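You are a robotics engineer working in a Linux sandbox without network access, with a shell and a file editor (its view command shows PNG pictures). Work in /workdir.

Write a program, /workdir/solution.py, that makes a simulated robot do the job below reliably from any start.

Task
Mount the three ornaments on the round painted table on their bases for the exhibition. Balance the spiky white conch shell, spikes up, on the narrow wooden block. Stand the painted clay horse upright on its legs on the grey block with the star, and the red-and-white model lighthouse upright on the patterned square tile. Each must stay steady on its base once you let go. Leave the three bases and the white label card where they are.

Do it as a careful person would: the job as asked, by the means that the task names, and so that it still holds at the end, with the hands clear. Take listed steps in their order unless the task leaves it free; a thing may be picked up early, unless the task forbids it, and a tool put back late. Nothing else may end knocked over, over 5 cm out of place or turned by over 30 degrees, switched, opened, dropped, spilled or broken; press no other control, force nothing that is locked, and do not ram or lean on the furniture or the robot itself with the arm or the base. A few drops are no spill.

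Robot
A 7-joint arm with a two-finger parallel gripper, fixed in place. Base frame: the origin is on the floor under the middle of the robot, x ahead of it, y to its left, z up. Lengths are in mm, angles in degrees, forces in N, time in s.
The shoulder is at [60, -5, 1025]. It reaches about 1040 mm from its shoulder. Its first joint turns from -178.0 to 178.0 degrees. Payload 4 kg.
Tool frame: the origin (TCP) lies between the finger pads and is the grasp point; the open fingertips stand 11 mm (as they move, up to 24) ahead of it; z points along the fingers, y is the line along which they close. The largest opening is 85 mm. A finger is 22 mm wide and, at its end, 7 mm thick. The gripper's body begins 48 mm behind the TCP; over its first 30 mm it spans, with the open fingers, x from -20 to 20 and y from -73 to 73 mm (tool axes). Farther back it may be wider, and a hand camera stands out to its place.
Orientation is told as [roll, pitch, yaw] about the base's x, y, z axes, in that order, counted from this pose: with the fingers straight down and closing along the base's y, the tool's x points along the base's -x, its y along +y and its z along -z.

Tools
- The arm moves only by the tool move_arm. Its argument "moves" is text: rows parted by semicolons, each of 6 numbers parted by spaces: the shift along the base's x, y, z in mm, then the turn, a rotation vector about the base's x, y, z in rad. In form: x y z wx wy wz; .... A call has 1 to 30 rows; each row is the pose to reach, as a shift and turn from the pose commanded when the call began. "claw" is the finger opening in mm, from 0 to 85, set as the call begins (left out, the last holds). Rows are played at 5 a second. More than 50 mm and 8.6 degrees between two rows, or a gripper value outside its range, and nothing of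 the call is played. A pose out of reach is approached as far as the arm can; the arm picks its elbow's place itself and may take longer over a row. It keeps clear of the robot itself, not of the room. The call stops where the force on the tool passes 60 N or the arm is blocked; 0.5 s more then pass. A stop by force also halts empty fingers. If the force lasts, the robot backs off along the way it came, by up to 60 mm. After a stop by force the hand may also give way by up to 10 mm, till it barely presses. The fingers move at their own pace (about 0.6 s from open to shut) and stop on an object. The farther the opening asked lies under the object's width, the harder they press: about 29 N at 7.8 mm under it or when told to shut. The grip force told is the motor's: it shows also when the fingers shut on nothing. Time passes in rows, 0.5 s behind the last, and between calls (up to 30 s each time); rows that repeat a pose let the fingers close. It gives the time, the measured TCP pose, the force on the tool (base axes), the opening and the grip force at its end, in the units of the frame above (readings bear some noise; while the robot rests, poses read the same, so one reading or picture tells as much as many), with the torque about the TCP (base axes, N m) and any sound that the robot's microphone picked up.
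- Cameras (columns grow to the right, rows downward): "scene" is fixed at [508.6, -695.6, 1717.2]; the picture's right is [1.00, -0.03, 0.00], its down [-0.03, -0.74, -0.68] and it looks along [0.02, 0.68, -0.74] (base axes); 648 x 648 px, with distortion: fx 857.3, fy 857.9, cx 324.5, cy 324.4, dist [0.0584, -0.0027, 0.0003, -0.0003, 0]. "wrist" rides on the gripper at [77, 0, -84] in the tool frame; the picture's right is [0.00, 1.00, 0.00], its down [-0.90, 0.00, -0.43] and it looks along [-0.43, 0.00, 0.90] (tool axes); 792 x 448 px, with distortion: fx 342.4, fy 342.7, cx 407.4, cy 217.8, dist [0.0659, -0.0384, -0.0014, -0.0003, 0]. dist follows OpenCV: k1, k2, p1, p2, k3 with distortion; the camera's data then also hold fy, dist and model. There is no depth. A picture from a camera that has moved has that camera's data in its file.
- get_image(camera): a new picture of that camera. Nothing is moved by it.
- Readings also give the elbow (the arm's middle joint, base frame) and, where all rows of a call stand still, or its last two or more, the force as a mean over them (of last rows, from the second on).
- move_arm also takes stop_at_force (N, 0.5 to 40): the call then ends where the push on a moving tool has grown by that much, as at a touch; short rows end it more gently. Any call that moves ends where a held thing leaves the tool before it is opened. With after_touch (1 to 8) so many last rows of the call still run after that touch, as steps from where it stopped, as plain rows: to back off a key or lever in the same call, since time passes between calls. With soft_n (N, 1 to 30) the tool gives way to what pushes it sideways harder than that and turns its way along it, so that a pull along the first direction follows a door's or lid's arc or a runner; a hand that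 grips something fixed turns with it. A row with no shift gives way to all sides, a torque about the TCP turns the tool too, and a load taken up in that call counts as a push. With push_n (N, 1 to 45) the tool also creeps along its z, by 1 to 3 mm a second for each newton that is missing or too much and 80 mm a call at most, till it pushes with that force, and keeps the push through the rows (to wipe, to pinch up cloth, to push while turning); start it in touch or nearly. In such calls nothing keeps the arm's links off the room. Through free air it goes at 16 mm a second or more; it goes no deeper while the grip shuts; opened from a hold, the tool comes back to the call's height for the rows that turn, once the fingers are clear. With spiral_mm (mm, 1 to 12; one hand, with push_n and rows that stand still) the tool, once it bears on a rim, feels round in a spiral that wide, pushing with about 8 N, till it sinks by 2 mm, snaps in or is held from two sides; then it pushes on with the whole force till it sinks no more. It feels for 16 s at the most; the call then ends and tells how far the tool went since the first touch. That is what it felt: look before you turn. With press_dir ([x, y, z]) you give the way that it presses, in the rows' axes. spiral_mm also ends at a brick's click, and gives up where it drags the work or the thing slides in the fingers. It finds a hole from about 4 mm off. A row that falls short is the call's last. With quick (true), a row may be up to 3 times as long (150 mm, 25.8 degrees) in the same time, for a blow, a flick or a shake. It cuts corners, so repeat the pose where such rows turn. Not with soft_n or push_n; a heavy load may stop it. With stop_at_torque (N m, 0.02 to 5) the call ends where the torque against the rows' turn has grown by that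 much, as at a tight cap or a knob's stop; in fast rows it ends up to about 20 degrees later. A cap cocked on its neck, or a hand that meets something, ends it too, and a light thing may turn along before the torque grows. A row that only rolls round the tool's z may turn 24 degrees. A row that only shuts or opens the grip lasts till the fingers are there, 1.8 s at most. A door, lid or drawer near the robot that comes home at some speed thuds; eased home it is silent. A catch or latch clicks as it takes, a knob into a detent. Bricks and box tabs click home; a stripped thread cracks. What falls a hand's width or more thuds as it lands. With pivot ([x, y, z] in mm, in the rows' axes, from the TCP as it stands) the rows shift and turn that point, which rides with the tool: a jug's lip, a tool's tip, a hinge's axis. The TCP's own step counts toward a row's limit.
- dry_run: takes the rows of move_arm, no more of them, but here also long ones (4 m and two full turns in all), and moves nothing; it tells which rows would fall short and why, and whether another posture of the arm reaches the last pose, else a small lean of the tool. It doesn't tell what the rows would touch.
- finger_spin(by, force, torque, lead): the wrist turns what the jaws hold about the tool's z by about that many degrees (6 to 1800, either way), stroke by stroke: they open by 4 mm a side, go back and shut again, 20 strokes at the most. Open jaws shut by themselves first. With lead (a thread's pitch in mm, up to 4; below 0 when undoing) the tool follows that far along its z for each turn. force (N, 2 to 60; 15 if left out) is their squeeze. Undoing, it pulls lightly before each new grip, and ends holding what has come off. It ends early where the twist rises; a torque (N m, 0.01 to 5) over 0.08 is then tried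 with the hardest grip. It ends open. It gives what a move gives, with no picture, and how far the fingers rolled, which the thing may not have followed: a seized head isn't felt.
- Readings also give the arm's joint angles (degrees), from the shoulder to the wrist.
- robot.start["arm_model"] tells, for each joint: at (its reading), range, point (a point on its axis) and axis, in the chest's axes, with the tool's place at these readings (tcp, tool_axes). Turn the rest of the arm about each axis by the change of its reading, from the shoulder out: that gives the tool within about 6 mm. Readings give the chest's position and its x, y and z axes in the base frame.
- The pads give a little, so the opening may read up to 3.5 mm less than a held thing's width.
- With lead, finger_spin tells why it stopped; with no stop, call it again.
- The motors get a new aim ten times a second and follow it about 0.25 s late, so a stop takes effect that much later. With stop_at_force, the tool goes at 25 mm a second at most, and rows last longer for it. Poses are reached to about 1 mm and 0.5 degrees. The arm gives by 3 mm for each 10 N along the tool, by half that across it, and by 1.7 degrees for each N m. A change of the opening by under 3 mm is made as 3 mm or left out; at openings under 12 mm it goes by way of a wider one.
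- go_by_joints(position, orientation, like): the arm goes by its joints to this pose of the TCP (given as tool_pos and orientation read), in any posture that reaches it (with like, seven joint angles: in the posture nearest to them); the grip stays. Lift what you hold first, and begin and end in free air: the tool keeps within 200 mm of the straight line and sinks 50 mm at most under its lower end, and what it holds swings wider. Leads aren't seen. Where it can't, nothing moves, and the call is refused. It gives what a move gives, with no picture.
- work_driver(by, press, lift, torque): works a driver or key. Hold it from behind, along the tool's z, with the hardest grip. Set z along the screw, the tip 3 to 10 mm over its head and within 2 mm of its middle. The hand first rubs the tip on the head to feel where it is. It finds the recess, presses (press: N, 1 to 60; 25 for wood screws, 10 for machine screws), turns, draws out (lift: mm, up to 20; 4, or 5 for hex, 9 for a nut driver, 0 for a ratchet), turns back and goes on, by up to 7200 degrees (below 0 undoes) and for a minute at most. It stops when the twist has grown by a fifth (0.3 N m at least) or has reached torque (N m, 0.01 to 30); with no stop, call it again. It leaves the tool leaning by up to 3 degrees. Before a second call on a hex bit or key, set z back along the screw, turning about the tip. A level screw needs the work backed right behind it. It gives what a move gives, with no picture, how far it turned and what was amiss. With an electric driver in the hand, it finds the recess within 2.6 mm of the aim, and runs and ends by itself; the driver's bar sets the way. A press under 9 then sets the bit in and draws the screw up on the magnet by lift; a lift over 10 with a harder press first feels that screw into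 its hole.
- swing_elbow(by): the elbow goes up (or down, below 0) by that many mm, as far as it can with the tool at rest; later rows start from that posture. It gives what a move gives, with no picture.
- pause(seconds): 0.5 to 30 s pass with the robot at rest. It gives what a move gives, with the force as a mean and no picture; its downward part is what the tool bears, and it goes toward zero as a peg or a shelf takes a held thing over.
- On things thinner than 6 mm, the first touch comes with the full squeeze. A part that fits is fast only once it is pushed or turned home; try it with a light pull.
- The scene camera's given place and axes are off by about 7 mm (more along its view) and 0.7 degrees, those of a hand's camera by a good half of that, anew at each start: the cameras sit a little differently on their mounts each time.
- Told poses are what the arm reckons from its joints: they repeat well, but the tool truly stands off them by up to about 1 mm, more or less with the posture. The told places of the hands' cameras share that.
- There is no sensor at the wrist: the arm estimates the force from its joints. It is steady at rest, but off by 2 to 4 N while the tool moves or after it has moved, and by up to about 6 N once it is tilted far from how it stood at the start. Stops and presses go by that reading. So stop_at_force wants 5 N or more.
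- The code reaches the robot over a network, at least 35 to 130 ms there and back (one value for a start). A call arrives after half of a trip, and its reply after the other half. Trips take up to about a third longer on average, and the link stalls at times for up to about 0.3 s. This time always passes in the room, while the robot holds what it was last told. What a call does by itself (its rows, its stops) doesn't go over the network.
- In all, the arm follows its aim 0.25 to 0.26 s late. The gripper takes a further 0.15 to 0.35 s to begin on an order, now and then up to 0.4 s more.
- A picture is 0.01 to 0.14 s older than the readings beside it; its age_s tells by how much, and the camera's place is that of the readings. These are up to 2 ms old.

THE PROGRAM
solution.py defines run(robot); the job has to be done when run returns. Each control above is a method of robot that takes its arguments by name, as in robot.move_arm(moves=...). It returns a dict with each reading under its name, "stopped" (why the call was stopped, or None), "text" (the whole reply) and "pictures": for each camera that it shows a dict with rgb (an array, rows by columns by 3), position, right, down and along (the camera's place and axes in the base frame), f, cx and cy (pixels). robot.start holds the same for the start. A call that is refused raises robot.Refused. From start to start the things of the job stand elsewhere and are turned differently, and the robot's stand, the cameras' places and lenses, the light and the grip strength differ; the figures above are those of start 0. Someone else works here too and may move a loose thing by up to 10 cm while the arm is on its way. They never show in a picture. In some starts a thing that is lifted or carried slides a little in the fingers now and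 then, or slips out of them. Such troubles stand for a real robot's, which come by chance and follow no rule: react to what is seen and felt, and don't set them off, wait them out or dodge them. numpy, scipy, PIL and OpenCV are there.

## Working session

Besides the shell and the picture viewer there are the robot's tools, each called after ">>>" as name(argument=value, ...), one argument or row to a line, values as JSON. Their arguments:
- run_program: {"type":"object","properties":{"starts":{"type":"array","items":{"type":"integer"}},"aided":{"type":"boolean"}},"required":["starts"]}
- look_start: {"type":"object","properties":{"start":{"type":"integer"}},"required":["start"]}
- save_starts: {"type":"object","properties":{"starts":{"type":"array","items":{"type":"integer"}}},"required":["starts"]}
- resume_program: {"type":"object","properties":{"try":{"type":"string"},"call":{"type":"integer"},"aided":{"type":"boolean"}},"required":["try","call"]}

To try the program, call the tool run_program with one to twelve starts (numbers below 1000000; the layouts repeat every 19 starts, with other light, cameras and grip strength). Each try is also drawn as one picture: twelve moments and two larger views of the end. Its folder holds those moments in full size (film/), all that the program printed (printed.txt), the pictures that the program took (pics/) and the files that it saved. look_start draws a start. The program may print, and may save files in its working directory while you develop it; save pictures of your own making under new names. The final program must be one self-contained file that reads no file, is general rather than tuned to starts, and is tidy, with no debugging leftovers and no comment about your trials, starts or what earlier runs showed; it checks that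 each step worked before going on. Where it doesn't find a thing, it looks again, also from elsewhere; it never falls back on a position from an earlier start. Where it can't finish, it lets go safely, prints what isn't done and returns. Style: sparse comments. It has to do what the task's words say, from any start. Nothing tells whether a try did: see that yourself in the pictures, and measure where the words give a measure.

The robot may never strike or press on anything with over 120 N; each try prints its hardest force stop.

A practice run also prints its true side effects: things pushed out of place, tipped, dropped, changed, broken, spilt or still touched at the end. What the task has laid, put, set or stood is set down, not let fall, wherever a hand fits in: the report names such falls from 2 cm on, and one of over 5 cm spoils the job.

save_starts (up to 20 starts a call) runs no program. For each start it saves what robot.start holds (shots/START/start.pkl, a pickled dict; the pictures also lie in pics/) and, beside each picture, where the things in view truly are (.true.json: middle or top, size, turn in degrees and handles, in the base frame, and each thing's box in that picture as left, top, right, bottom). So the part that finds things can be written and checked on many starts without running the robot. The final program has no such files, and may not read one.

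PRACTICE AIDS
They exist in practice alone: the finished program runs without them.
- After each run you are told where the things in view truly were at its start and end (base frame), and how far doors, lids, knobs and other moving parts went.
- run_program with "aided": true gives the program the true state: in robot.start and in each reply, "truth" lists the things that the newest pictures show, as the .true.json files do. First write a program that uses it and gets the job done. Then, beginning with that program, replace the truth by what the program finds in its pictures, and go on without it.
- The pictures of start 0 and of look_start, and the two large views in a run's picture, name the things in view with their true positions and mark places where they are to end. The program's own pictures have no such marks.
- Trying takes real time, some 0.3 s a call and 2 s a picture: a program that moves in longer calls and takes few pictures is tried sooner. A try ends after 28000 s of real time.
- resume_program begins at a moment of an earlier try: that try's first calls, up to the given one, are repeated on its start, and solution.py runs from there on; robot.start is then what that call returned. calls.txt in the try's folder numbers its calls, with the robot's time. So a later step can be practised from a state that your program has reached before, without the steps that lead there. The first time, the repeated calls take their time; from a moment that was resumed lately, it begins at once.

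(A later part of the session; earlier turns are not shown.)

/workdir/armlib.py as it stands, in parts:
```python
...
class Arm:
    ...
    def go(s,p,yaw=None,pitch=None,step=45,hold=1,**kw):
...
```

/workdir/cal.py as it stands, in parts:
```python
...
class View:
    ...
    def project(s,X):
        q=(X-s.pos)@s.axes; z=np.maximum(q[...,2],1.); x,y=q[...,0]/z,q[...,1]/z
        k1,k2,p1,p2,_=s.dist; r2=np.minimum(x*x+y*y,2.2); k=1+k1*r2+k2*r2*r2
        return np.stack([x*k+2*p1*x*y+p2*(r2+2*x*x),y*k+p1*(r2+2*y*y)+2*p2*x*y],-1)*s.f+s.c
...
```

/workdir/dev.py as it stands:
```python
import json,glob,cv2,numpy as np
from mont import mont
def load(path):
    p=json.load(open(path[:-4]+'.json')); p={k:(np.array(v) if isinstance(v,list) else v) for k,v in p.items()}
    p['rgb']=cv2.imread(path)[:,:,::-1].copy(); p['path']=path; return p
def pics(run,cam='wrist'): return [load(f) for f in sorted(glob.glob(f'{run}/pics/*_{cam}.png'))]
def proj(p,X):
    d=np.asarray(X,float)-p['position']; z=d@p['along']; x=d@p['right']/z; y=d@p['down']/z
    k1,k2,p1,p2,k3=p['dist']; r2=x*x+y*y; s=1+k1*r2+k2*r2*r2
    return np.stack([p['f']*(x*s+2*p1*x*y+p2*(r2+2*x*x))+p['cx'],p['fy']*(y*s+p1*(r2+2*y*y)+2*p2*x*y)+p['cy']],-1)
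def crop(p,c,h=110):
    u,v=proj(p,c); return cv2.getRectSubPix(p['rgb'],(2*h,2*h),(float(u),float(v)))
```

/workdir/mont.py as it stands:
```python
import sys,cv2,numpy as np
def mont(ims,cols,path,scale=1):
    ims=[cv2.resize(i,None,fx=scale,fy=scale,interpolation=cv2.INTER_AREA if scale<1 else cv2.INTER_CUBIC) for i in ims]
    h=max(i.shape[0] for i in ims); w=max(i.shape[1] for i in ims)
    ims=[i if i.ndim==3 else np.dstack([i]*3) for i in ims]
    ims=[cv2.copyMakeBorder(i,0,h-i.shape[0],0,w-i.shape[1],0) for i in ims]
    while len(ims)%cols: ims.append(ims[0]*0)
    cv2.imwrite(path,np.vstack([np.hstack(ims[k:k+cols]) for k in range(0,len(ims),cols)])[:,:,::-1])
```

View /workdir/v/a.png

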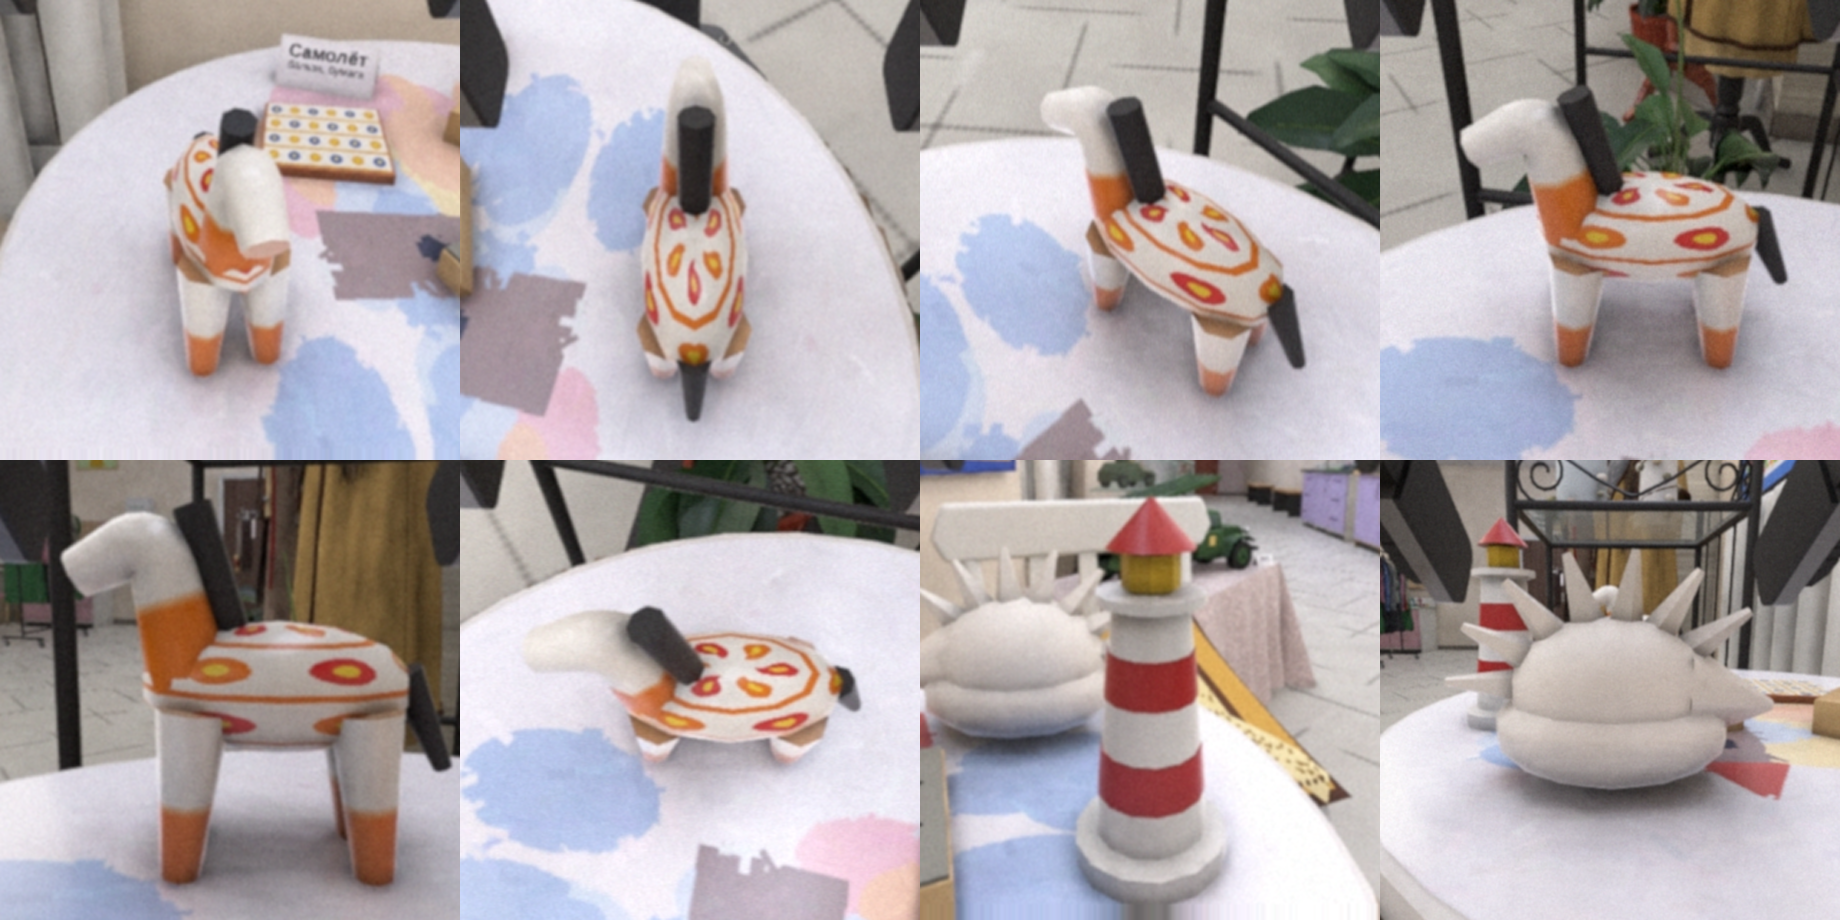

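```bash
cd /workdir; cat > elev.py <<'EOF'
from dev import *; from cal import *
P=pics('runs/004_start0'); m=np.load('m0.npy'); V=[View(p,m) for p in P]
def elev(v,c,yaw,w,h,off=0,s=4.5):
    e=np.array([np.cos(np.radians(yaw)),np.sin(np.radians(yaw)),0]); n=np.array([-e[1],e[0],0])
    xs=np.arange(-w*s,w*s)/s; zs=h-np.arange(0,(h+10)*s)/s
    X=np.r_[c,705]+off*n+xs[None,:,None]*e+zs[:,None,None]*np.array([0,0,1.])
    uv=v.project(X).astype(np.float32); im=cv2.remap(v.rgb,uv[...,0],uv[...,1],cv2.INTER_CUBIC)
    o=im.copy()
    for x in range(-w,w,10): cv2.line(o,(int((x+w)*s),0),(int((x+w)*s),9999),(0,160,0) if x else (0,0,255),1); cv2.putText(im,str(x),(int((x+w)*s),12),0,.4,(0,0,255)); cv2.putText(o,str(x),(int((x+w)*s),12),0,.4,(0,0,255))
    for z in range(0,h,10): cv2.line(o,(0,int((h-z)*s)),(9999,int((h-z)*s)),(0,160,0),1); cv2.putText(im,str(z),(0,int((h-z)*s)),0,.4,(0,0,255)); cv2.putText(o,str(z),(0,int((h-z)*s)),0,.4,(0,0,255))
    return cv2.addWeighted(o,.4,im,.6,0)
mont([np.hstack([elev(V[6],(610,199),-168,60,140),elev(V[12],(511,40),0,40,140),elev(V[14],(585,-60),180,90,140)])],1,'v/a.png')
EOF
python3 elev.py
```

```text
(no output)
```

View /workdir/v/a.png

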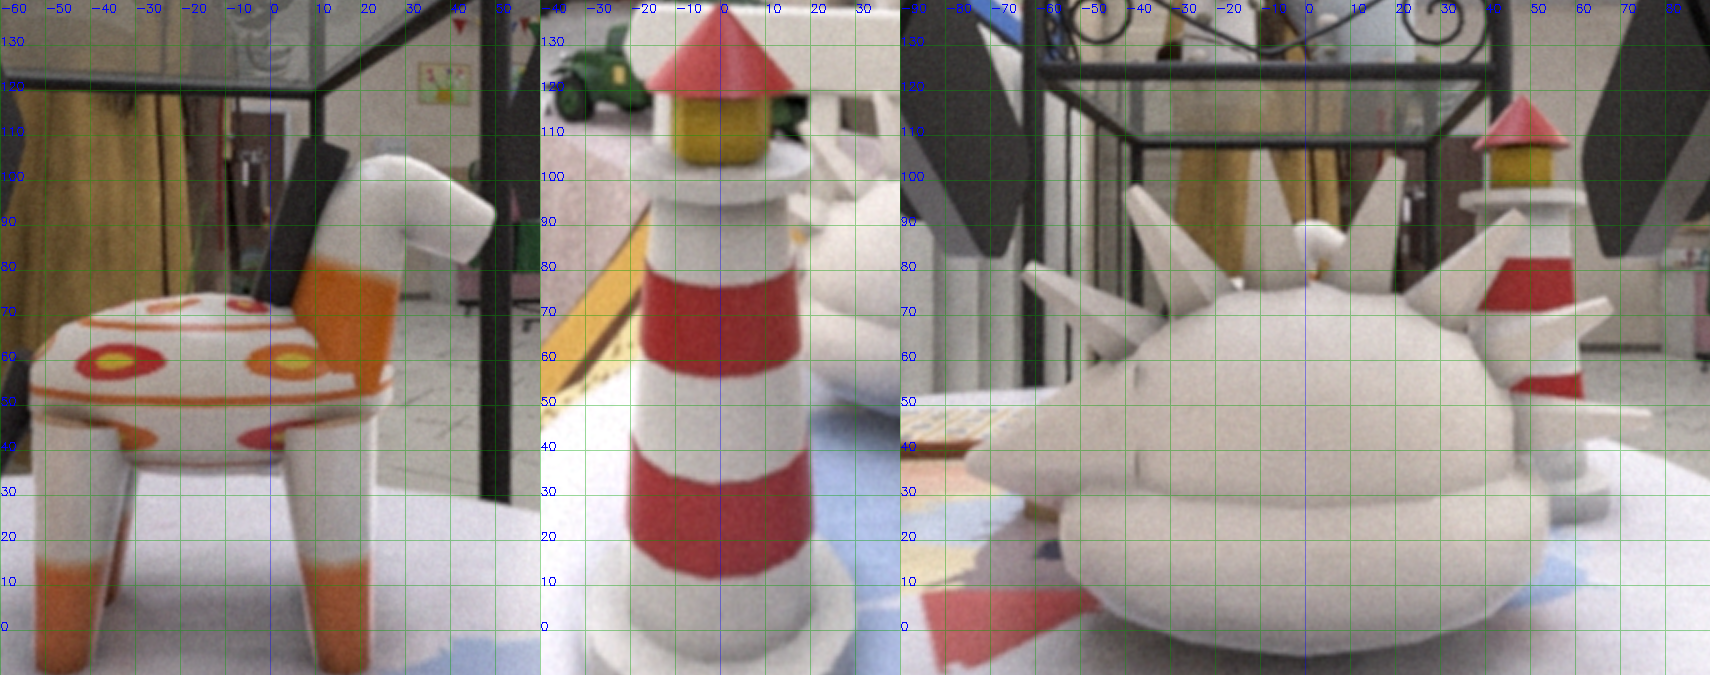

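```bash
cd /workdir; cat > shapefit.py <<'EOF'
from dev import *; from cal import *
from scipy.spatial import ConvexHull
import sys,pickle
np.set_printoptions(suppress=True,precision=1,linewidth=150)
def cone(a,b,ra,rb,n=12):
    a,b=np.array(a,float),np.array(b,float); w=(b-a)/np.linalg.norm(b-a); u=np.cross([0,1,0.01],w); u/=np.linalg.norm(u)
    t=np.arange(n)*2*np.pi/n; ring=np.outer(np.cos(t),u)+np.outer(np.sin(t),np.cross(w,u))
    return np.r_[a+ra*ring,b+rb*ring]
def egg(c,r):
    t,p=np.meshgrid(np.arange(16)*np.pi/8,np.arange(-3,4)*np.pi/8)
    v=np.c_[(np.cos(t)*np.cos(p)).ravel(),(np.sin(t)*np.cos(p)).ravel(),np.sin(p).ravel()]
    return np.r_[v,[[0,0,1],[0,0,-1]]]*r+c
def horse(p):
    parts=[egg((p[0],0,p[1]),p[2:5])]
    for x0,x1 in (p[5:7],p[7:9]):
        for s in (1,-1): parts.append(cone((x0,s*p[9],0),(x1,s*p[10],p[11]),p[12],p[13]))
    for k in (14,20,26,32): parts.append(cone((p[k],0,p[k+1]),(p[k+2],0,p[k+3]),p[k+4],p[k+5]))
    return parts
H0=[-14,56,38,19,19, -42,-39,15,12,11,11,50,5,10, 15,55,21,98,13,9.5, 24,97,47,87,9,6, 0,70,12,108,5,5, -52,58,-66,30,5,2.5]
def light(p):
    return [cone((0,0,0),(0,0,p[0]),p[1],p[1]),cone((0,0,p[0]),(0,0,p[2]),p[3],p[4]),cone((0,0,p[2]),(0,0,p[5]),p[6],p[6]),cone((0,0,p[5]),(0,0,p[7]),p[8],p[8]),cone((0,0,p[7]),(0,0,p[9]),p[10],1)]
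L0=[10,28,99,21,15,103,20,118,11,136,17]
def conch(p):
    parts=[egg(p[0:3],p[3:6]),egg(p[6:9],p[9:12]),cone(p[12:15],p[15:18],p[18],p[19])]
    for k in range(7):
        q=p[22+5*k:27+5*k]; parts.append(cone((q[0],q[2],q[1]),(q[3],q[2]+p[57],q[4]),p[20],p[21],6))
    return parts
C0=[0,0,42,46,34,34, 0,0,20,54,38,20, -35,-3,42,-75,-5,38,20,2, 8,1.5]
for (x,z),(X,Z) in zip([(42,45),(37,59),(26,68),(12,73),(-6,74),(-21,70),(-33,62)],[(74,47),(64,72),(45,91),(19,103),(-10,105),(-37,96.5),(-59,79)]): C0+=[x,z,5,X,Z]
C0+=[2.5]
def planes(v):
    e=ConvexHull(v).equations; return e[np.unique(e.round(4),axis=0,return_index=True)[1]]
def hits(eqs,o,X):
    d=X-o; L=np.linalg.norm(d,axis=1); out=[]
    for e in eqs:
        den=d@e[:,:3].T; num=-(e[:,:3]@o+e[:,3]+.3); t=num/np.where(abs(den)<1e-9,1e-9,den)
        t0=np.where(den<0,t,-9).max(1); t1=np.where(den>=0,t,9).min(1); out.append(np.where(t0<t1,t0,np.inf))
    return np.array(out)
def contour(v,parts,eqs,step=3):
    I=[];off=0
    for k,P in enumerate(parts):
        uv=v.project(P); h=cv2.convexHull(uv.astype(np.float32),returnPoints=False).ravel()
        a,b=h,np.roll(h,-1); d=uv[b]-uv[a]; l=np.linalg.norm(d,axis=1)+1e-9; cum=np.r_[0,np.cumsum(l)]
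        s=np.arange(step/2,cum[-1],step); j=np.searchsorted(cum,s)-1
        I.append(np.c_[a[j]+off,b[j]+off,(s-cum[j])/l[j],d[j,1]/l[j],-d[j,0]/l[j],np.full(len(j),k)]); off+=len(P)
    I=np.vstack(I); A=np.vstack(parts); pt=lambda A,I:A[I[:,0].astype(int)]*(1-I[:,2:3])+A[I[:,1].astype(int)]*I[:,2:3]
    t=hits(eqs,v.pos,pt(A,I)); t[I[:,5].astype(int),np.arange(len(I))]=np.inf
    I=I[t.min(0)>1]; uv=v.project(pt(A,I)); I=I[(uv>8).all(1)&(uv[:,0]<784)&(uv[:,1]<440)&~((uv[:,1]>275)&(abs(uv[:,0]-405)>115))]
    return I,pt
def profile(v,uv,n,R):
    d=np.arange(-R-1,R+1.1,.5); g=(uv[:,None]+n[:,None]*d[:,None]).astype(np.float32)
    s=cv2.remap(v.sm,g[...,0],g[...,1],cv2.INTER_LINEAR); return d[2:-2],np.linalg.norm(s[:,4:]-s[:,:-4],axis=2)
def fit(fn,p0,c,yaw,views,name):
    R=Rot.from_euler('z',yaw,degrees=True).as_matrix(); p0=np.array(p0,float); p=p0.copy()
    W=lambda p:[q@R.T+np.r_[c,705] for q in fn(p)]
    sh=np.zeros((len(views),2))
    for it,sg in enumerate([4,4,3,3,3,2.5,2.5,2,2,2,1.5,1.5,1.5,1.5]):
        parts=W(p); eqs=[planes(q) for q in parts]; A=np.vstack(parts); dA=[np.vstack(W(p+e*.1)) for e in np.eye(len(p))]
        JJ=[];rr=[];ww=[]
        for k,v in enumerate(views):
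            I,pt=contour(v,parts,eqs); uv=v.project(pt(A,I)); n=I[:,3:5]
            if len(I)<10: continue
            d,g=profile(v,uv+sh[k],n,10); g=(g/(g+15))**4*np.exp(-d**2/2/sg**2); w=g.sum(1)/np.exp(-d**2/2/sg**2).sum(); r=(g@d)/g.sum(1)
            J=np.stack([((v.project(pt(a,I))-uv)*n).sum(1)/.1 for a in dA],1); Js=np.zeros((len(I),len(views),2)); Js[:,k]=n
            JJ.append(np.c_[J,Js.reshape(len(I),-1)]); rr.append(r*1.5); ww.append(np.sqrt(w))
        J=np.vstack(JJ); r=np.concatenate(rr); w=np.concatenate(ww); lam=np.r_[np.full(len(p),.3),np.full(sh.size,8.)]
        dx=np.linalg.solve(J.T@(J*w[:,None])+np.diag(lam),J.T@(w*r)-lam*np.r_[p-p0,sh.ravel()]); p+=dx[:len(p)]; sh+=dx[len(p):].reshape(-1,2)
    print(name,list(map(float,p.round(1))),'shift rms',sh.std().round(2)); A=np.vstack(fn(p)); print(A.min(0),A.max(0))
    parts=W(p); eqs=[planes(q) for q in parts]; A=np.vstack(parts); ims=[]
    for k,v in enumerate(views):
        I,pt=contour(v,parts,eqs); uv=v.project(pt(A,I))+sh[k]; c0=v.project(np.r_[c,760]); h=150*150/np.linalg.norm(v.pos-np.r_[c,760])*1.3; s=150/h
        M=np.array([[s,0,150-s*c0[0]],[0,s,150-s*c0[1]]]); im=cv2.warpAffine(v.rgb,M,(300,300),flags=cv2.INTER_CUBIC)
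        for u in uv@M[:,:2].T+M[:,2]: cv2.circle(im,tuple(np.round(u).astype(int)),0,(0,200,0),1)
        ims.append(im[::-1,::-1])
    return ims
if __name__=='__main__':
    m=np.load('m0.npy'); V3=[View(p,m) for p in pics('runs/003_start0')]; V4=[View(p,m) for p in pics('runs/004_start0')]
    for v in V3+V4: v.sm=cv2.GaussianBlur(v.rgb.astype(np.float32),(0,0),.8)
    a=fit(horse,H0,(610,199),-168,V4[1:9]+V3[19:23],'horse'); b=fit(light,L0,(511,40),135,V4[9:14]+V3[7:11],'light'); c=fit(conch,C0,(585,-60),180,V3[7:19]+V4[14:16],'conch')
    mont([a[i] for i in (0,2,3,5,6)]+[b[3]]+[c[i] for i in (3,5,9,11,12,10)],6,'v/a.png')
EOF
python3 shapefit.py
```

```text
horse [-16.3, 54.6, 38.8, 16.3, 20.0, -42.4, -38.1, 15.1, 10.5, 13.1, 8.9, 51.5, 5.0, 11.3, 11.8, 55.9, 22.2, 97.8, 13.2, 9.6, 21.2, 98.9, 46.2, 88.2, 9.8, 7.3, 0.3, 69.9, 12.4, 107.7, 5.3, 5.8, -51.6, 60.2, -65.5, 29.9, 5.4, 2.5] shift rms 0.87
[-67.8 -20.1  -0.6] [ 49.1  20.1 109.5]
light [9.4, 30.2, 101.7, 21.2, 15.3, 106.1, 21.0, 121.8, 10.8, 139.8, 16.8] shift rms 0.58
[-30.2 -30.2   0. ] [ 30.2  30.2 139.8]
conch [-0.2, -0.3, 36.2, 55.5, 38.3, 39.1, -0.2, -0.5, 23.0, 54.8, 38.5, 23.0, -35.7, -1.0, 41.0, -75.8, -4.4, 35.8, 22.7, 3.4, 8.6, 1.9, 41.0, 45.4, 1.9, 73.3, 47.7, 38.5, 59.5, 2.0, 64.8, 72.1, 26.9, 68.6, 1.8, 45.9, 91.9, 11.9, 75.1, 1.6, 19.2, 103.2, -5.4, 75.9, 1.8, -9.9, 104.8, -22.3, 71.6, 1.9, -37.4, 97.0, -34.2, 61.3, 2.1, -59.2, 80.2, 5.3] shift rms 0.49
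[-76.3 -39.   -3. ] [ 73.6  38.  105.2]
```

View /workdir/v/a.png

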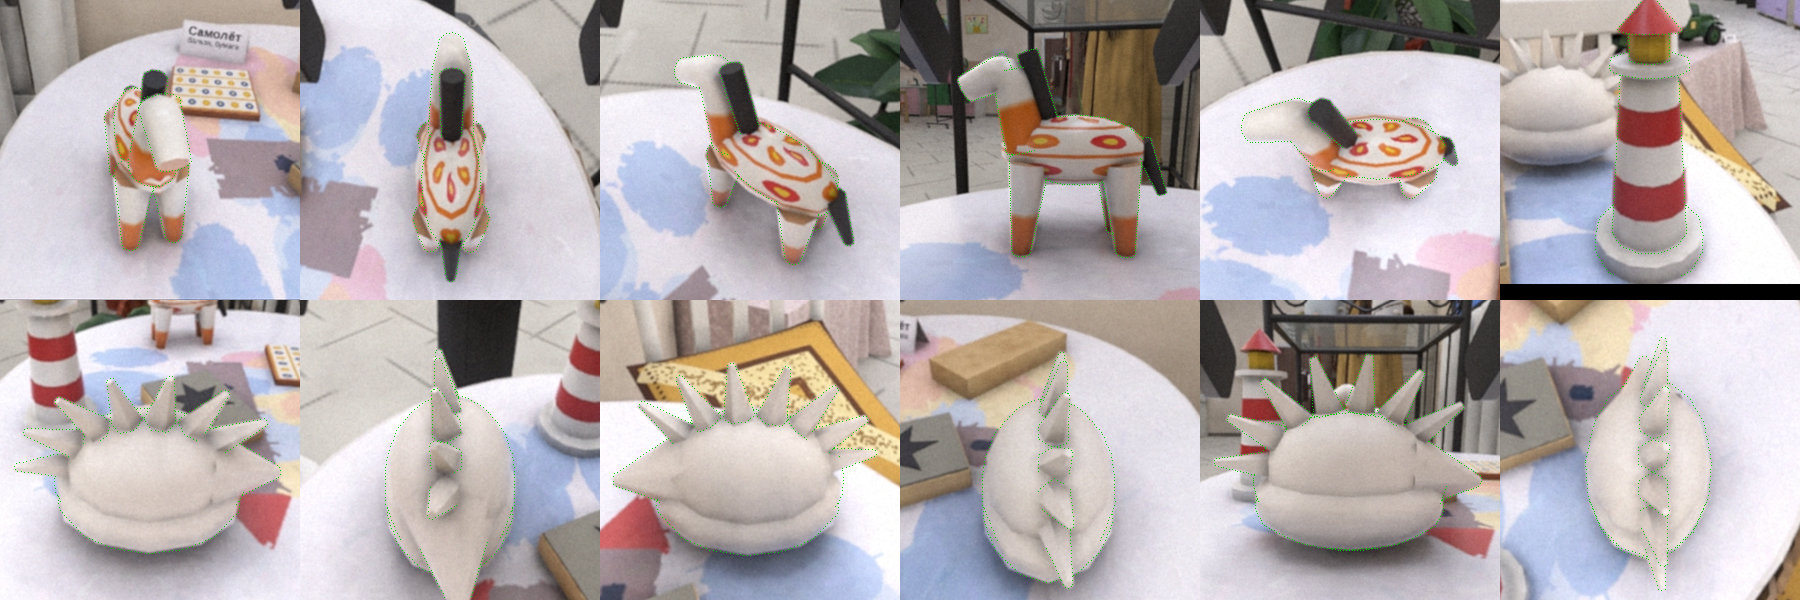

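```bash
cd /workdir
cat armlib.py > solution.py; cat >> solution.py <<'EOF'
def run(robot):
    a=Arm(robot)
    T={t['name']:t for t in robot.start['truth']}
    def shot(n):
        r=robot.get_image(camera='wrist'); r=robot.get_image(camera='scene')
        print('   TRUTH',[(t['centre'],t['yaw'],t['tilt'],t['foot_top_z']) for t in r['truth'] if t['name']==n])
    for n,off,zmin,lift in (('conch shell',0,735,30),('clay horse',-15,745,30),('small model lighthouse',0,745,30)):
        c=np.array(T[n]['centre'][:2]); y=T[n]['yaw']; c=c+off*np.array([np.cos(np.radians(y)),np.sin(np.radians(y))])
        y=-((-y)%180) if n[0]!='s' else -20
        if n=='clay horse' and y>-130: y-=180
        a.go(np.r_[a.p[:2],900]); a.go(np.r_[c,900],y,0,claw=85); a.go(np.r_[c,830]); shot(n)
        a.go(np.r_[c,zmin],step=8,stop_at_force=6); shot(n)
        z=a.p[2]+5; a.go(np.r_[c,z]); a.go(np.r_[c,z],hold=5,claw=0); shot(n)
        a.go(np.r_[c,z+lift],step=10,hold=3); shot(n); print(robot.pause(seconds=2)['text'][:170]); shot(n)
        a.go(np.r_[c,z-6],step=5,stop_at_force=6); shot(n)
        a.go(a.p,hold=5,claw=85); shot(n); a.go(np.r_[c,900]); shot(n)
EOF
```

```text
(no output)
```

>>> run_program(
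  starts=[3],
  aided=true,
)

```text
start 3: the program ran to its end; ended at 85 s after 83 calls; force stops 0; side effects: none; picture: runs/005_start3/film.png
truly, at the start (base frame, mm): clay horse middle [487.0, 283.0, 760.0], turned 64.0 degrees; lino block middle [627.0, 143.0, 713.0], turned -82.0 degrees; small model lighthouse middle [500.0, 145.0, 772.0], turned 131.0 degrees; painted tile middle [611.0, 255.0, 709.0], turned 41.0 degrees; conch shell middle [485.0, -10.0, 757.0], turned 180.0 degrees; wooden plaque middle [670.0, -10.0, 717.0], turned -90.0 degrees; decorated bottle middle [430.0, 620.0, 1087.0], turned -140.0 degrees; near radiator valve middle [875.0, 314.0, 1036.0], turned to 0.0 degrees (shut 0.0, open 180.0); exhibit label middle [740.0, 170.0, 724.0], turned -110.0 degrees
truly, at the end (base frame, mm): clay horse middle [487.0, 283.0, 760.0], turned 64.0 degrees; lino block middle [627.0, 143.0, 713.0], turned -82.0 degrees; small model lighthouse middle [500.0, 144.0, 772.0], turned 131.0 degrees; painted tile middle [611.0, 255.0, 709.0], turned 41.0 degrees; conch shell middle [485.0, -9.0, 757.0], turned 180.0 degrees; wooden plaque middle [670.0, -10.0, 717.0], turned -90.0 degrees; exhibit label middle [740.0, 170.0, 724.0], turned -110.0 degrees; painted round table middle [585.0, 110.0, 352.0], turned 180.0 degrees; near radiator valve middle [875.0, 314.0, 1036.0], turned to 0.0 degrees (shut 0.0, open 180.0)
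truly, parts that move: near radiator valve turns from 0 (shut) to 180 (open) degrees: 0 at the start, 0 to 0 on the way, 0 at the end
.6] [321.0, 0.9, 1355.0] None []
   TRUTH [([500.0, 145.0, 772.0], 131.0, 0, [705.0, 840.0])]
68.9 [500. 145. 745.] -20.19999999999999 0.0 -> [499.5, 145.4, 791.8] [0.0, 0.0, -20.2] F [0.5, -2.1, 0.7] [0.22, -0.12, 0.25] w 85.1 0.0 J [3.0, 42.5, -23.4, 101.5, 24.2, 41.0, 120.4] [341.9, 9.1, 1337.0] stopped in row 7: the force on the tool changed by as much as was asked; the commanded pose now lies on the row's line, as far along as the tool got []
   TRUTH [([500.0, 145.0, 773.0], 131.0, 0, [705.0, 840.0])]
70.2 [500.  145.  796.8] -20.19999999999999 0.0 -> [500.8, 144.4, 796.6] [0.0, 0.0, -20.2] F [0.8, -1.9, -2.4] [0.22, 0.0, 0.13] w 85.1 0.1 J [2.6, 42.1, -23.7, 101.2, 23.9, 41.8, 120.8] [339.9, 6.9, 1339.0] None []
72.6 [500.  145.  796.8] -20.19999999999999 0.0 -> [499.7, 144.8, 796.8] [0.0, 0.0, -20.2] F [0.6, -1.5, -2.6] [0.13, -0.05, 0.03] w 41.9 23.0 J [2.7, 42.0, -23.7, 101.3, 23.9, 41.7, 120.7] [339.9, 6.9, 1339.0] None []
   TRUTH [([500.0, 144.0, 773.0], 131.0, 0, [705.0, 840.0])]
74.9 [500.  145.  826.8] -20.19999999999999 0.0 -> [500.0, 145.2, 826.1] [-0.1, 0.0, -20.2] F [0.3, -0.9, -2.7] [0.03, 0.03, 0.04] w 41.9 22.4 J [1.6, 39.2, -25.5, 99.9, 22.4, 46.0, 121.9] [324.0, 1.1, 1353.1] None []
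   TRUTH [([500.0, 145.0, 803.0], 131.0, 0, [735.0, 870.0])]
t: 77.9
tool_pos: [500.0, 145.4, 826.8]
orientation: [-0.1, 0.0, -20.2]
contact_force: [0.9, -0.9, -3.3]
mean force: [0.99, -1.04, -3.25]
ft_torque: [0.16, 0.11, 0.07]
wi
   TRUTH [([500.0, 145.0, 803.0], 131.0, 0, [735.0, 870.0])]
80.6 [500.  145.  790.8] -20.19999999999999 0.0 -> [500.2, 144.4, 796.5] [-0.1, 0.0, -20.2] F [0.3, 0.2, 0.6] [-0.12, 0.08, 0.01] w 41.9 23.2 J [2.5, 42.1, -24.0, 101.2, 24.3, 41.9, 120.4] [340.1, 6.1, 1338.9] stopped in row 9: the force on the tool changed by as much as was asked; the commanded pose now lies on the row's line, as far along as the tool got []
   TRUTH [([501.0, 144.0, 773.0], 131.0, 0, [705.0, 840.0])]
82.7 [500.2 144.4 796.5] -20.19999999999999 0.0 -> [500.3, 144.5, 796.5] [-0.1, -0.1, -20.3] F [0.8, 0.2, 0.3] [-0.06, 0.1, 0.01] w 84.8 0.1 J [2.6, 42.1, -24.0, 101.2, 24.3, 41.9, 120.3] [340.0, 7.0, 1339.1] None []
   TRUTH [([500.0, 144.0, 772.0], 131.0, 0, [705.0, 840.0])]
84.5 [500. 145. 900.] -20.30000000000001 -0.1 -> [499.9, 145.1, 900.6] [-0.1, -0.1, -20.3] F [1.5, 0.4, -2.2] [-0.1, 0.13, 0.09] w 84.8 0.1 J [-1.1, 32.9, -29.6, 95.1, 18.9, 57.0, 124.8] [285.9, -11.1, 1380.2] None []
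   TRUTH [([500.0, 144.0, 772.0], 131.0, 0, [705.0, 840.0])]
```

```bash
cd /workdir; sed -e 's/ J \[.*\] \(None\|stopped\)/ \1/; s/: the force on the tool.*//; s/\.\([0-9]\)[0-9]\{8,\}/.\1/g' runs/005_start3/printed.txt | cut -c1-190 | head -56
```

```text
1.4 [471.1 228.  900. ] 0.0 0.0 -> [471.0, 227.9, 900.0] [-0.1, 0.1, 0.0] F [-0.4, 0.4, -1.6] [-0.04, -0.22, 0.13] w 85.1 0.0 None []
3.6 [485. -10. 900.] -0.0 0 -> [485.0, -10.1, 899.9] [0.1, 0.0, 0.0] F [2.2, -0.8, 0.2] [-0.13, 0.24, -0.06] w 85.1 0.0 None []
4.8 [485. -10. 830.] 0.0 0.0 -> [485.2, -9.4, 830.0] [0.0, 0.1, 0.0] F [2.6, -0.9, -0.3] [0.03, 0.32, -0.03] w 85.1 0.1 None []
   TRUTH [([485.0, -10.0, 757.0], 180.0, 0, [705.0, 809.0])]
8.9 [485. -10. 735.] 0.0 0.1 -> [485.1, -9.1, 760.7] [0.0, 0.0, 0.0] F [-1.1, 0.2, 1.1] [-0.13, -0.13, -0.02] w 85.1 0.0 stopped in row 10
   TRUTH [([485.0, -10.0, 757.0], 180.0, 0, [705.0, 809.0])]
10.2 [485.  -10.  765.7] 0.0 0.0 -> [484.8, -11.3, 765.4] [0.0, 0.0, 0.0] F [-0.3, 0.4, -1.1] [-0.18, -0.18, -0.04] w 85.1 0.0 None []
12.1 [485.  -10.  765.7] 0.0 0.0 -> [485.3, -10.3, 766.6] [0.4, -0.1, 0.1] F [-0.3, 0.0, 1.5] [-0.01, -0.08, -0.06] w 73.3 22.3 None []
   TRUTH [([485.0, -10.0, 757.0], -180.0, 0, [705.0, 809.0])]
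13.8 [485.  -10.  795.7] 0.0 -0.1 -> [485.1, -10.0, 792.5] [-0.5, -0.4, 0.0] F [0.3, -2.0, 3.1] [-0.1, 0.21, 0.15] w 47.7 22.7 stopped in row 3: the held thing left the tool; the commanded p
   TRUTH [([485.0, -8.0, 757.0], 180.0, 1, [705.0, 810.0])]
t: 16.8
tool_pos: [485.1, -9.9, 792.5]
orientation: [-0.5, -0.4, 0.0]
contact_force: [0.3, -2.0, 2.9]
mean force: [0.34, -2.03, 2.94]
ft_torque: [-0.09, 0.19, 0.15]
width
   TRUTH [([485.0, -8.0, 757.0], 180.0, 1, [705.0, 810.0])]
18.2 [485.  -10.  759.7] 0.0 -0.4 -> [485.1, -10.0, 793.3] [-0.1, -0.5, 0.1] F [0.1, 0.0, 1.9] [0.15, 0.03, 0.03] w 46.7 23.9 stopped in row 2
   TRUTH [([485.0, -8.0, 757.0], 180.0, 1, [705.0, 810.0])]
20.3 [485.1 -10.  793.3] 0.0 -0.5 -> [485.3, -9.0, 792.6] [-0.1, -0.5, 0.1] F [0.6, -0.5, -1.1] [0.06, -0.01, 0.1] w 84.8 0.1 None []
   TRUTH [([485.0, -9.0, 757.0], 180.0, 0, [705.0, 809.0])]
22.1 [485. -10. 900.] 0.0 -0.5 -> [484.7, -10.5, 899.8] [0.2, -0.4, 0.1] F [1.2, -0.1, -2.5] [-0.1, 0.01, -0.11] w 84.8 0.0 None []
   TRUTH [([485.0, -9.0, 757.0], 180.0, 0, [705.0, 809.0])]
23.4 [484.7 -10.5 900. ] 0.0 -0.4 -> [484.6, -10.5, 899.4] [0.2, -0.3, 0.1] F [1.4, -0.1, -2.5] [-0.1, 0.05, -0.11] w 84.8 0.0 None []
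28.0 [482.5 129.5 899.7] -147.95 -0.15 -> [482.3, 129.6, 900.0] [-0.1, -0.3, -148.0] F [1.1, -3.5, -0.3] [0.48, 0.18, -0.02] w 84.8 0.0 None []
32.9 [480.4 269.5 900. ] -296.0 0 -> [480.4, 269.8, 900.0] [-0.3, 0.0, 63.9] F [1.7, -1.9, 0.1] [0.25, 0.2, 0.08] w 84.8 0.1 None []
34.1 [480.4 269.5 830. ] -296.1 0.0 -> [480.9, 268.8, 830.1] [0.2, 0.1, 63.9] F [0.9, -1.0, -0.6] [0.22, 0.12, 0.06] w 84.8 0.0 None []
   TRUTH [([487.0, 283.0, 760.0], 64.0, 0, [705.0, 815.0])]
38.7 [480.4 269.5 745. ] -296.1 0.1 -> [480.5, 270.3, 746.0] [0.1, 0.0, 63.9] F [0.1, 1.0, 3.7] [-0.29, -0.26, 0.02] w 84.8 0.8 None []
   TRUTH [([487.0, 283.0, 760.0], 64.0, 0, [705.0, 815.0])]
40.0 [480.4 269.5 751. ] -296.1 0.0 -> [479.7, 269.4, 750.1] [0.2, 0.1, 63.9] F [1.0, 1.3, 0.1] [-0.18, -0.19, -0.03] w 84.8 0.1 None []
42.3 [480.4 269.5 751. ] -296.1 0.1 -> [480.8, 269.1, 751.3] [-0.2, 0.0, 63.9] F [-0.4, 0.7, 0.6] [-0.31, -0.28, 0.13] w 50.9 18.0 None []
   TRUTH [([488.0, 283.0, 760.0], 64.0, 0, [705.0, 815.0])]
44.5 [480.4 269.5 781. ] -296.1 0.0 -> [480.7, 269.7, 780.8] [-0.2, 0.0, 64.0] F [1.3, -0.4, -2.5] [-0.05, 0.0, 0.17] w 50.9 18.2 None []
   TRUTH [([488.0, 284.0, 790.0], 64.0, 0, [734.0, 845.0])]
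t: 47.4
tool_pos: [480.7, 269.7, 780.8]
orientation: [-0.2, 0.0, 63.9]
contact_force: [1.2, -0.3, -2.5]
mean force: [1.26, -0.24, -2.5]
ft_torque: [-0.06, -0.01, 0.15]
wi
   TRUTH [([488.0, 284.0, 790.0], 64.0, 0, [735.0, 845.0])]
50.1 [480.4 269.5 745. ] -296.0 0.0 -> [480.6, 269.7, 751.6] [-0.2, 0.0, 63.9] F [2.0, -1.8, 0.6] [0.08, 0.38, 0.17] w 50.9 17.4 stopped in row 9
   TRUTH [([487.0, 283.0, 760.0], 64.0, 0, [705.0, 815.0])]
52.2 [480.6 269.7 751.6] -296.1 0.0 -> [480.6, 269.7, 751.5] [-0.2, 0.0, 63.9] F [2.4, -1.5, 0.4] [0.07, 0.39, 0.19] w 85.1 0.0 None []
   TRUTH [([487.0, 283.0, 760.0], 64.0, 0, [705.0, 815.0])]
54.2 [480.4 269.5 900. ] -296.1 0.0 -> [479.3, 269.9, 900.6] [0.2, 0.1, 63.9] F [2.4, -0.8, -2.0] [-0.1, 0.33, -0.1] w 85.1 0.2 None []
   TRUTH [([487.0, 283.0, 760.0], 64.0, 0, [705.0, 815.0])]
55.5 [479.3 269.9 900. ] -296.1 0.1 -> [480.6, 269.5, 899.0] [0.3, 0.1, 63.9] F [2.0, -1.6, -1.4] [-0.05, 0.08, 0.11] w 85.1 0.0 None []
60.1 [490.3 207.2 899.5] -158.05 0.05 -> [489.8, 207.0, 899.8] [-0.1, 0.0, -157.8] F [0.3, -0.6, -1.5] [-0.01, -0.12, 0.18] w 85.1 0.0 None []
64.8 [500. 145. 900.] -20 0 -> [500.5, 145.7, 899.6] [0.0, 0.0, -20.2] F [1.6, 0.6, 0.1] [-0.23, 0.02, 0.01] w 85.1 0.0 None []
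66.0 [500. 145. 830.] -20.1 0.0 -> [499.2, 144.2, 829.8] [0.0, 0.0, -20.2] F [0.9, -0.6, -0.2] [-0.09, -0.14, -0.06] w 85.1 0.0 None []
   TRUTH [([500.0, 145.0, 772.0], 131.0, 0, [705.0, 840.0])]
```

```bash
cd /workdir; python3 -c "
from dev import *
P=pics('runs/005_start3'); S=pics('runs/005_start3','scene'); print(len(P))
a=[cv2.resize(P[i]['rgb'],None,fx=.7,fy=.7,interpolation=cv2.INTER_AREA) for i in (4,12,20)]
b=[cv2.resize(crop(S[i],c,78),None,fx=2,fy=2,interpolation=cv2.INTER_CUBIC) for i,c in ((2,[485,-10,790]),(12,[487,283,810]),(20,[500,145,830]))]
mont(a+b,3,'v/a.png')
"
```

```text
25
```

View /workdir/v/a.png

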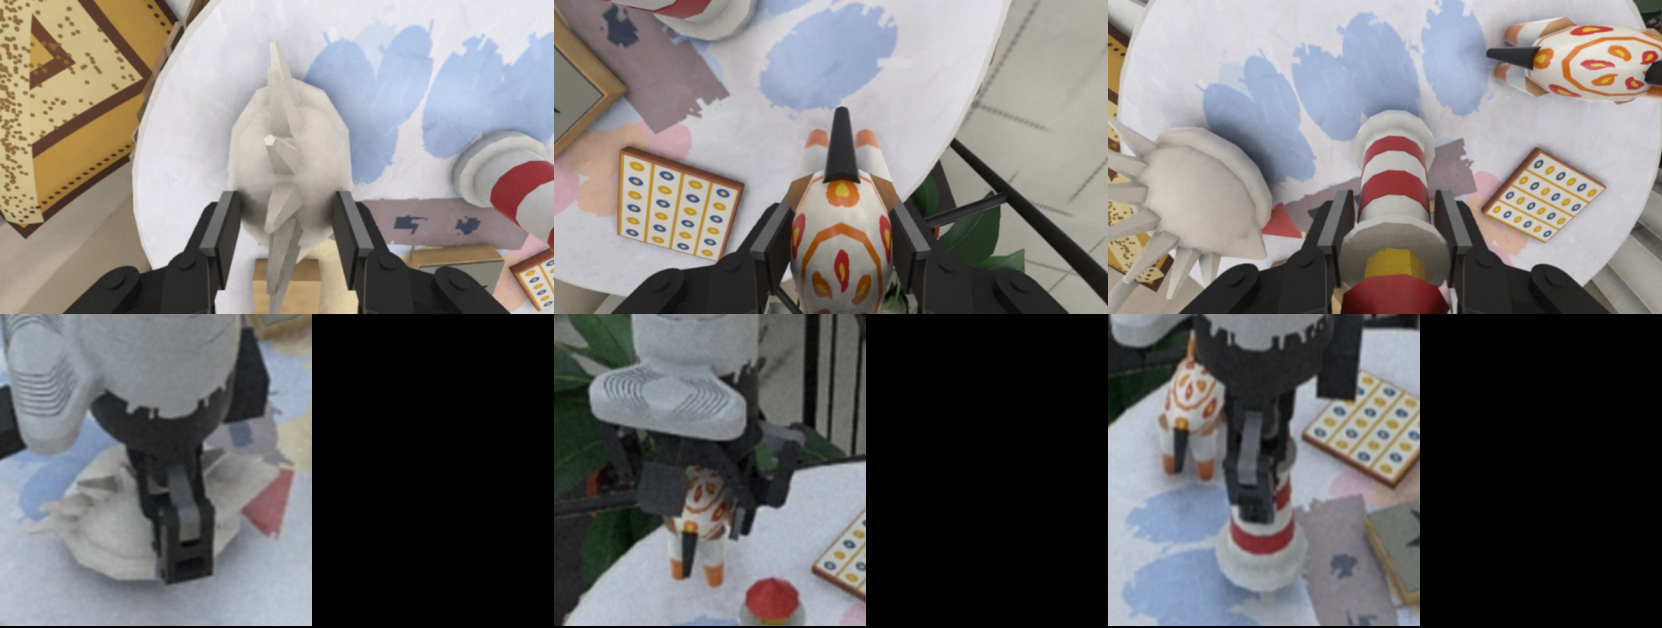

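```bash
cd /workdir
cat armlib.py > solution.py; cat >> solution.py <<'EOF'
def run(robot):
    a=Arm(robot)
    def tr(tag):
        r=robot.get_image(camera='wrist')
        t=[t for t in r['truth'] if t['name']=='conch shell'][0]
        print('>>',tag,t['centre'],t['yaw'],t['tilt'],t['foot_top_z'],'w',a.last['width'],a.last['grasp_force'],a.last['tool_pos'],a.last['orientation'],(a.last['stopped'] or '')[:50]); return t
    tips=np.array([(74,47),(64,72),(45,91),(19,103),(-10,104),(-37,96),(-59,79),(-74,37)],float)
    line=np.vstack([np.linspace(tips[i],tips[i+1],30) for i in range(7)])
    a.go(np.r_[a.p[:2],900]); a.go([480,-10,900],-180,0)
    for th,s in ((0,0),(0,5),(25,0),(25,8),(40,0),(40,10),(55,0),(55,10),(-20,0),(-20,8)):
        t=tr('---- %d %d'%(th,s)); c=np.array(t['centre'][:2]); y=t['yaw']%360-360
        e=np.array([np.cos(np.radians(y)),np.sin(np.radians(y)),0])
        up=np.array([np.sin(np.radians(th)),np.cos(np.radians(th))]); sd=np.array([up[1],-up[0]])*(1 if th>=0 else -1)
        o=np.array([0,33.])+s*sd; m=abs((line-o)@sd)<=20; d=((line-o)@up)[m].max()-48+1.5
        W=lambda q:np.r_[c,705]+e*q[0]+np.array([0,0,q[1]])
        g=W(o+up*d); pre=W(o+up*(d+75))
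        print('>> tcp',(o+up*d).round(1),'tip',(o+up*(d-15)).round(1))
        a.go(np.r_[pre[:2],900],y,th,claw=85); a.go(pre,y,th); a.go(g,y,th,step=15); a.go(g,y,th); tr('down')
        a.go(g,y,th,hold=5,claw=0); tr('shut')
        a.go(g+[0,0,15],y,th,step=5,hold=2); tr('lift')
        if not a.last['stopped']:
            a.go(g+[0,-40,15],y,th,step=40,hold=0);a.go(g+[0,0,15],y,th,step=40,hold=0); robot.pause(seconds=5); a.go(g+[0,0,15],y,th); tr('shake')
            a.go(g+[0,0,-4],y,th,step=5,stop_at_force=5); tr('set')
        a.go(a.p,y,th,hold=5,claw=85); a.go(pre,y,th,step=20); a.go(np.r_[pre[:2],900],y,th)
    tr('end')
EOF
```

```text
(no output)
```

>>> run_program(
  starts=[3],
  aided=true,
)

```text
start 3: the program ran to its end; ended at 245 s after 197 calls; force stops 0; side effects: none; picture: runs/006_start3/film.png
truly, at the start (base frame, mm): clay horse middle [487.0, 283.0, 760.0], turned 64.0 degrees; lino block middle [627.0, 143.0, 713.0], turned -82.0 degrees; small model lighthouse middle [500.0, 145.0, 772.0], turned 131.0 degrees; painted tile middle [611.0, 255.0, 709.0], turned 41.0 degrees; conch shell middle [485.0, -10.0, 757.0], turned 180.0 degrees; wooden plaque middle [670.0, -10.0, 717.0], turned -90.0 degrees; decorated bottle middle [430.0, 620.0, 1087.0], turned -140.0 degrees; near radiator valve middle [875.0, 314.0, 1036.0], turned to 0.0 degrees (shut 0.0, open 180.0); exhibit label middle [740.0, 170.0, 724.0], turned -110.0 degrees
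truly, at the end (base frame, mm): clay horse middle [487.0, 284.0, 760.0], turned 64.0 degrees; lino block middle [627.0, 143.0, 713.0], turned -82.0 degrees; small model lighthouse middle [500.0, 145.0, 772.0], turned 131.0 degrees; painted tile middle [611.0, 255.0, 709.0], turned 41.0 degrees; conch shell middle [554.0, 45.0, 757.0], turned -177.0 degrees; wooden plaque middle [680.0, -23.0, 717.0], turned -80.0 degrees; exhibit label middle [740.0, 170.0, 724.0], turned -110.0 degrees; painted round table middle [585.0, 110.0, 352.0], turned 180.0 degrees
truly, parts that move: near radiator valve turns from 0 (shut) to 180 (open) degrees: 0 at the start, 0 to 0 on the way, 0 at the end
445.1, -154.1, 1096.9] None []
>> shut [559.0, 47.0, 758.0] -178.0 1 [705.0, 811.0] w 73.6 22.5 [576.1, 46.2, 761.7] [-0.1, -19.9, -179.0] 
229.2 [575.2  46.3 774.1] -179.0 -20 -> [574.7, 45.4, 773.9] [-0.1, -20.0, -179.0] F [2.0, -0.8, 3.4] [-0.09, 0.03, 0.13] w 61.4 22.7 J [-20.6, 79.8, -75.0, 63.2, -118.6, -97.1, 141.1] [442.9, -155.2, 1104.9] None []
>> lift [555.0, 46.0, 757.0] -177.0 1 [705.0, 810.0] w 61.4 22.7 [574.7, 45.4, 773.9] [-0.1, -20.0, -179.0] 
230.9 [575.2   6.3 774.1] -179.0 -20 -> [575.3, 8.6, 776.2] [-0.2, -20.0, -178.9] F [-1.1, 3.6, 8.6] [-0.19, 0.15, 0.03] w 58.2 21.9 J [-24.1, 79.4, -74.7, 63.5, -118.2, -97.6, 144.5] [432.1, -178.0, 1107.9] None []
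231.7 [575.2  46.3 774.1] -179.0 -20 -> [575.8, 41.9, 776.7] [0.5, -20.0, -179.1] F [-1.1, -4.2, 10.4] [0.01, 0.15, 0.13] w 58.2 21.7 J [-20.5, 79.9, -75.6, 62.8, -117.8, -98.1, 141.1] [443.0, -155.0, 1105.1] None []
238.4 [575.2  46.3 774.1] -179.0 -20 -> [576.0, 45.0, 776.8] [0.1, -19.8, -179.1] F [-1.1, -6.9, 16.0] [0.01, 0.18, -0.03] w 58.2 21.9 J [-20.6, 79.9, -75.8, 63.0, -118.0, -97.7, 140.9] [443.1, -155.0, 1104.2] None []
>> shake [554.0, 46.0, 757.0] -177.0 1 [705.0, 810.0] w 58.2 21.9 [576.0, 45.0, 776.8] [0.1, -19.8, -179.1] 
239.6 [575.2  46.3 755.1] -179.0 -20 -> [576.1, 44.8, 778.5] [-0.2, -19.8, -178.9] F [-0.6, -0.3, 2.6] [0.02, 0.04, 0.05] w 57.0 18.3 J [-20.7, 79.8, -75.8, 63.0, -118.3, -97.7, 141.1] [443.1, -155.8, 1106.1] stopped in row 2: the force on the tool changed by as much as was asked; the commanded pose now lies on the row's line, as far along as the tool got []
>> set [554.0, 46.0, 757.0] -177.0 1 [705.0, 810.0] w 57.0 18.3 [576.1, 44.8, 778.5] [-0.2, -19.8, -178.9] stopped in row 2: the force on the tool changed by
241.6 [576.1  44.8 778.5] -179.0 -20 -> [576.2, 45.2, 776.5] [0.2, -19.9, -179.0] F [0.0, -0.3, -0.6] [-0.13, 0.09, 0.01] w 85.1 0.1 J [-20.4, 79.9, -75.6, 62.9, -118.1, -97.7, 141.0] [443.9, -154.0, 1105.2] None []
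243.1 [600.8  46.7 829.6] -179.0 -20 -> [601.2, 46.3, 829.9] [0.0, -20.3, -179.0] F [0.6, -0.5, 0.3] [-0.13, -0.08, -0.03] w 85.1 0.0 J [-16.7, 76.7, -76.3, 52.3, -120.0, -104.7, 146.1] [447.8, -127.0, 1127.0] None []
244.3 [600.8  46.7 900. ] -179.0 -20 -> [600.3, 47.5, 900.3] [0.1, -20.0, -179.1] F [1.6, 0.7, 0.3] [-0.22, 0.08, 0.13] w 85.1 0.0 J [-15.4, 71.3, -77.7, 48.1, -122.5, -110.8, 147.3] [440.1, -114.9, 1165.0] None []
>> end [554.0, 45.0, 757.0] -177.0 0 [705.0, 809.0] w 85.1 0.0 [600.3, 47.5, 900.3] [0.1, -20.0, -179.1]
```

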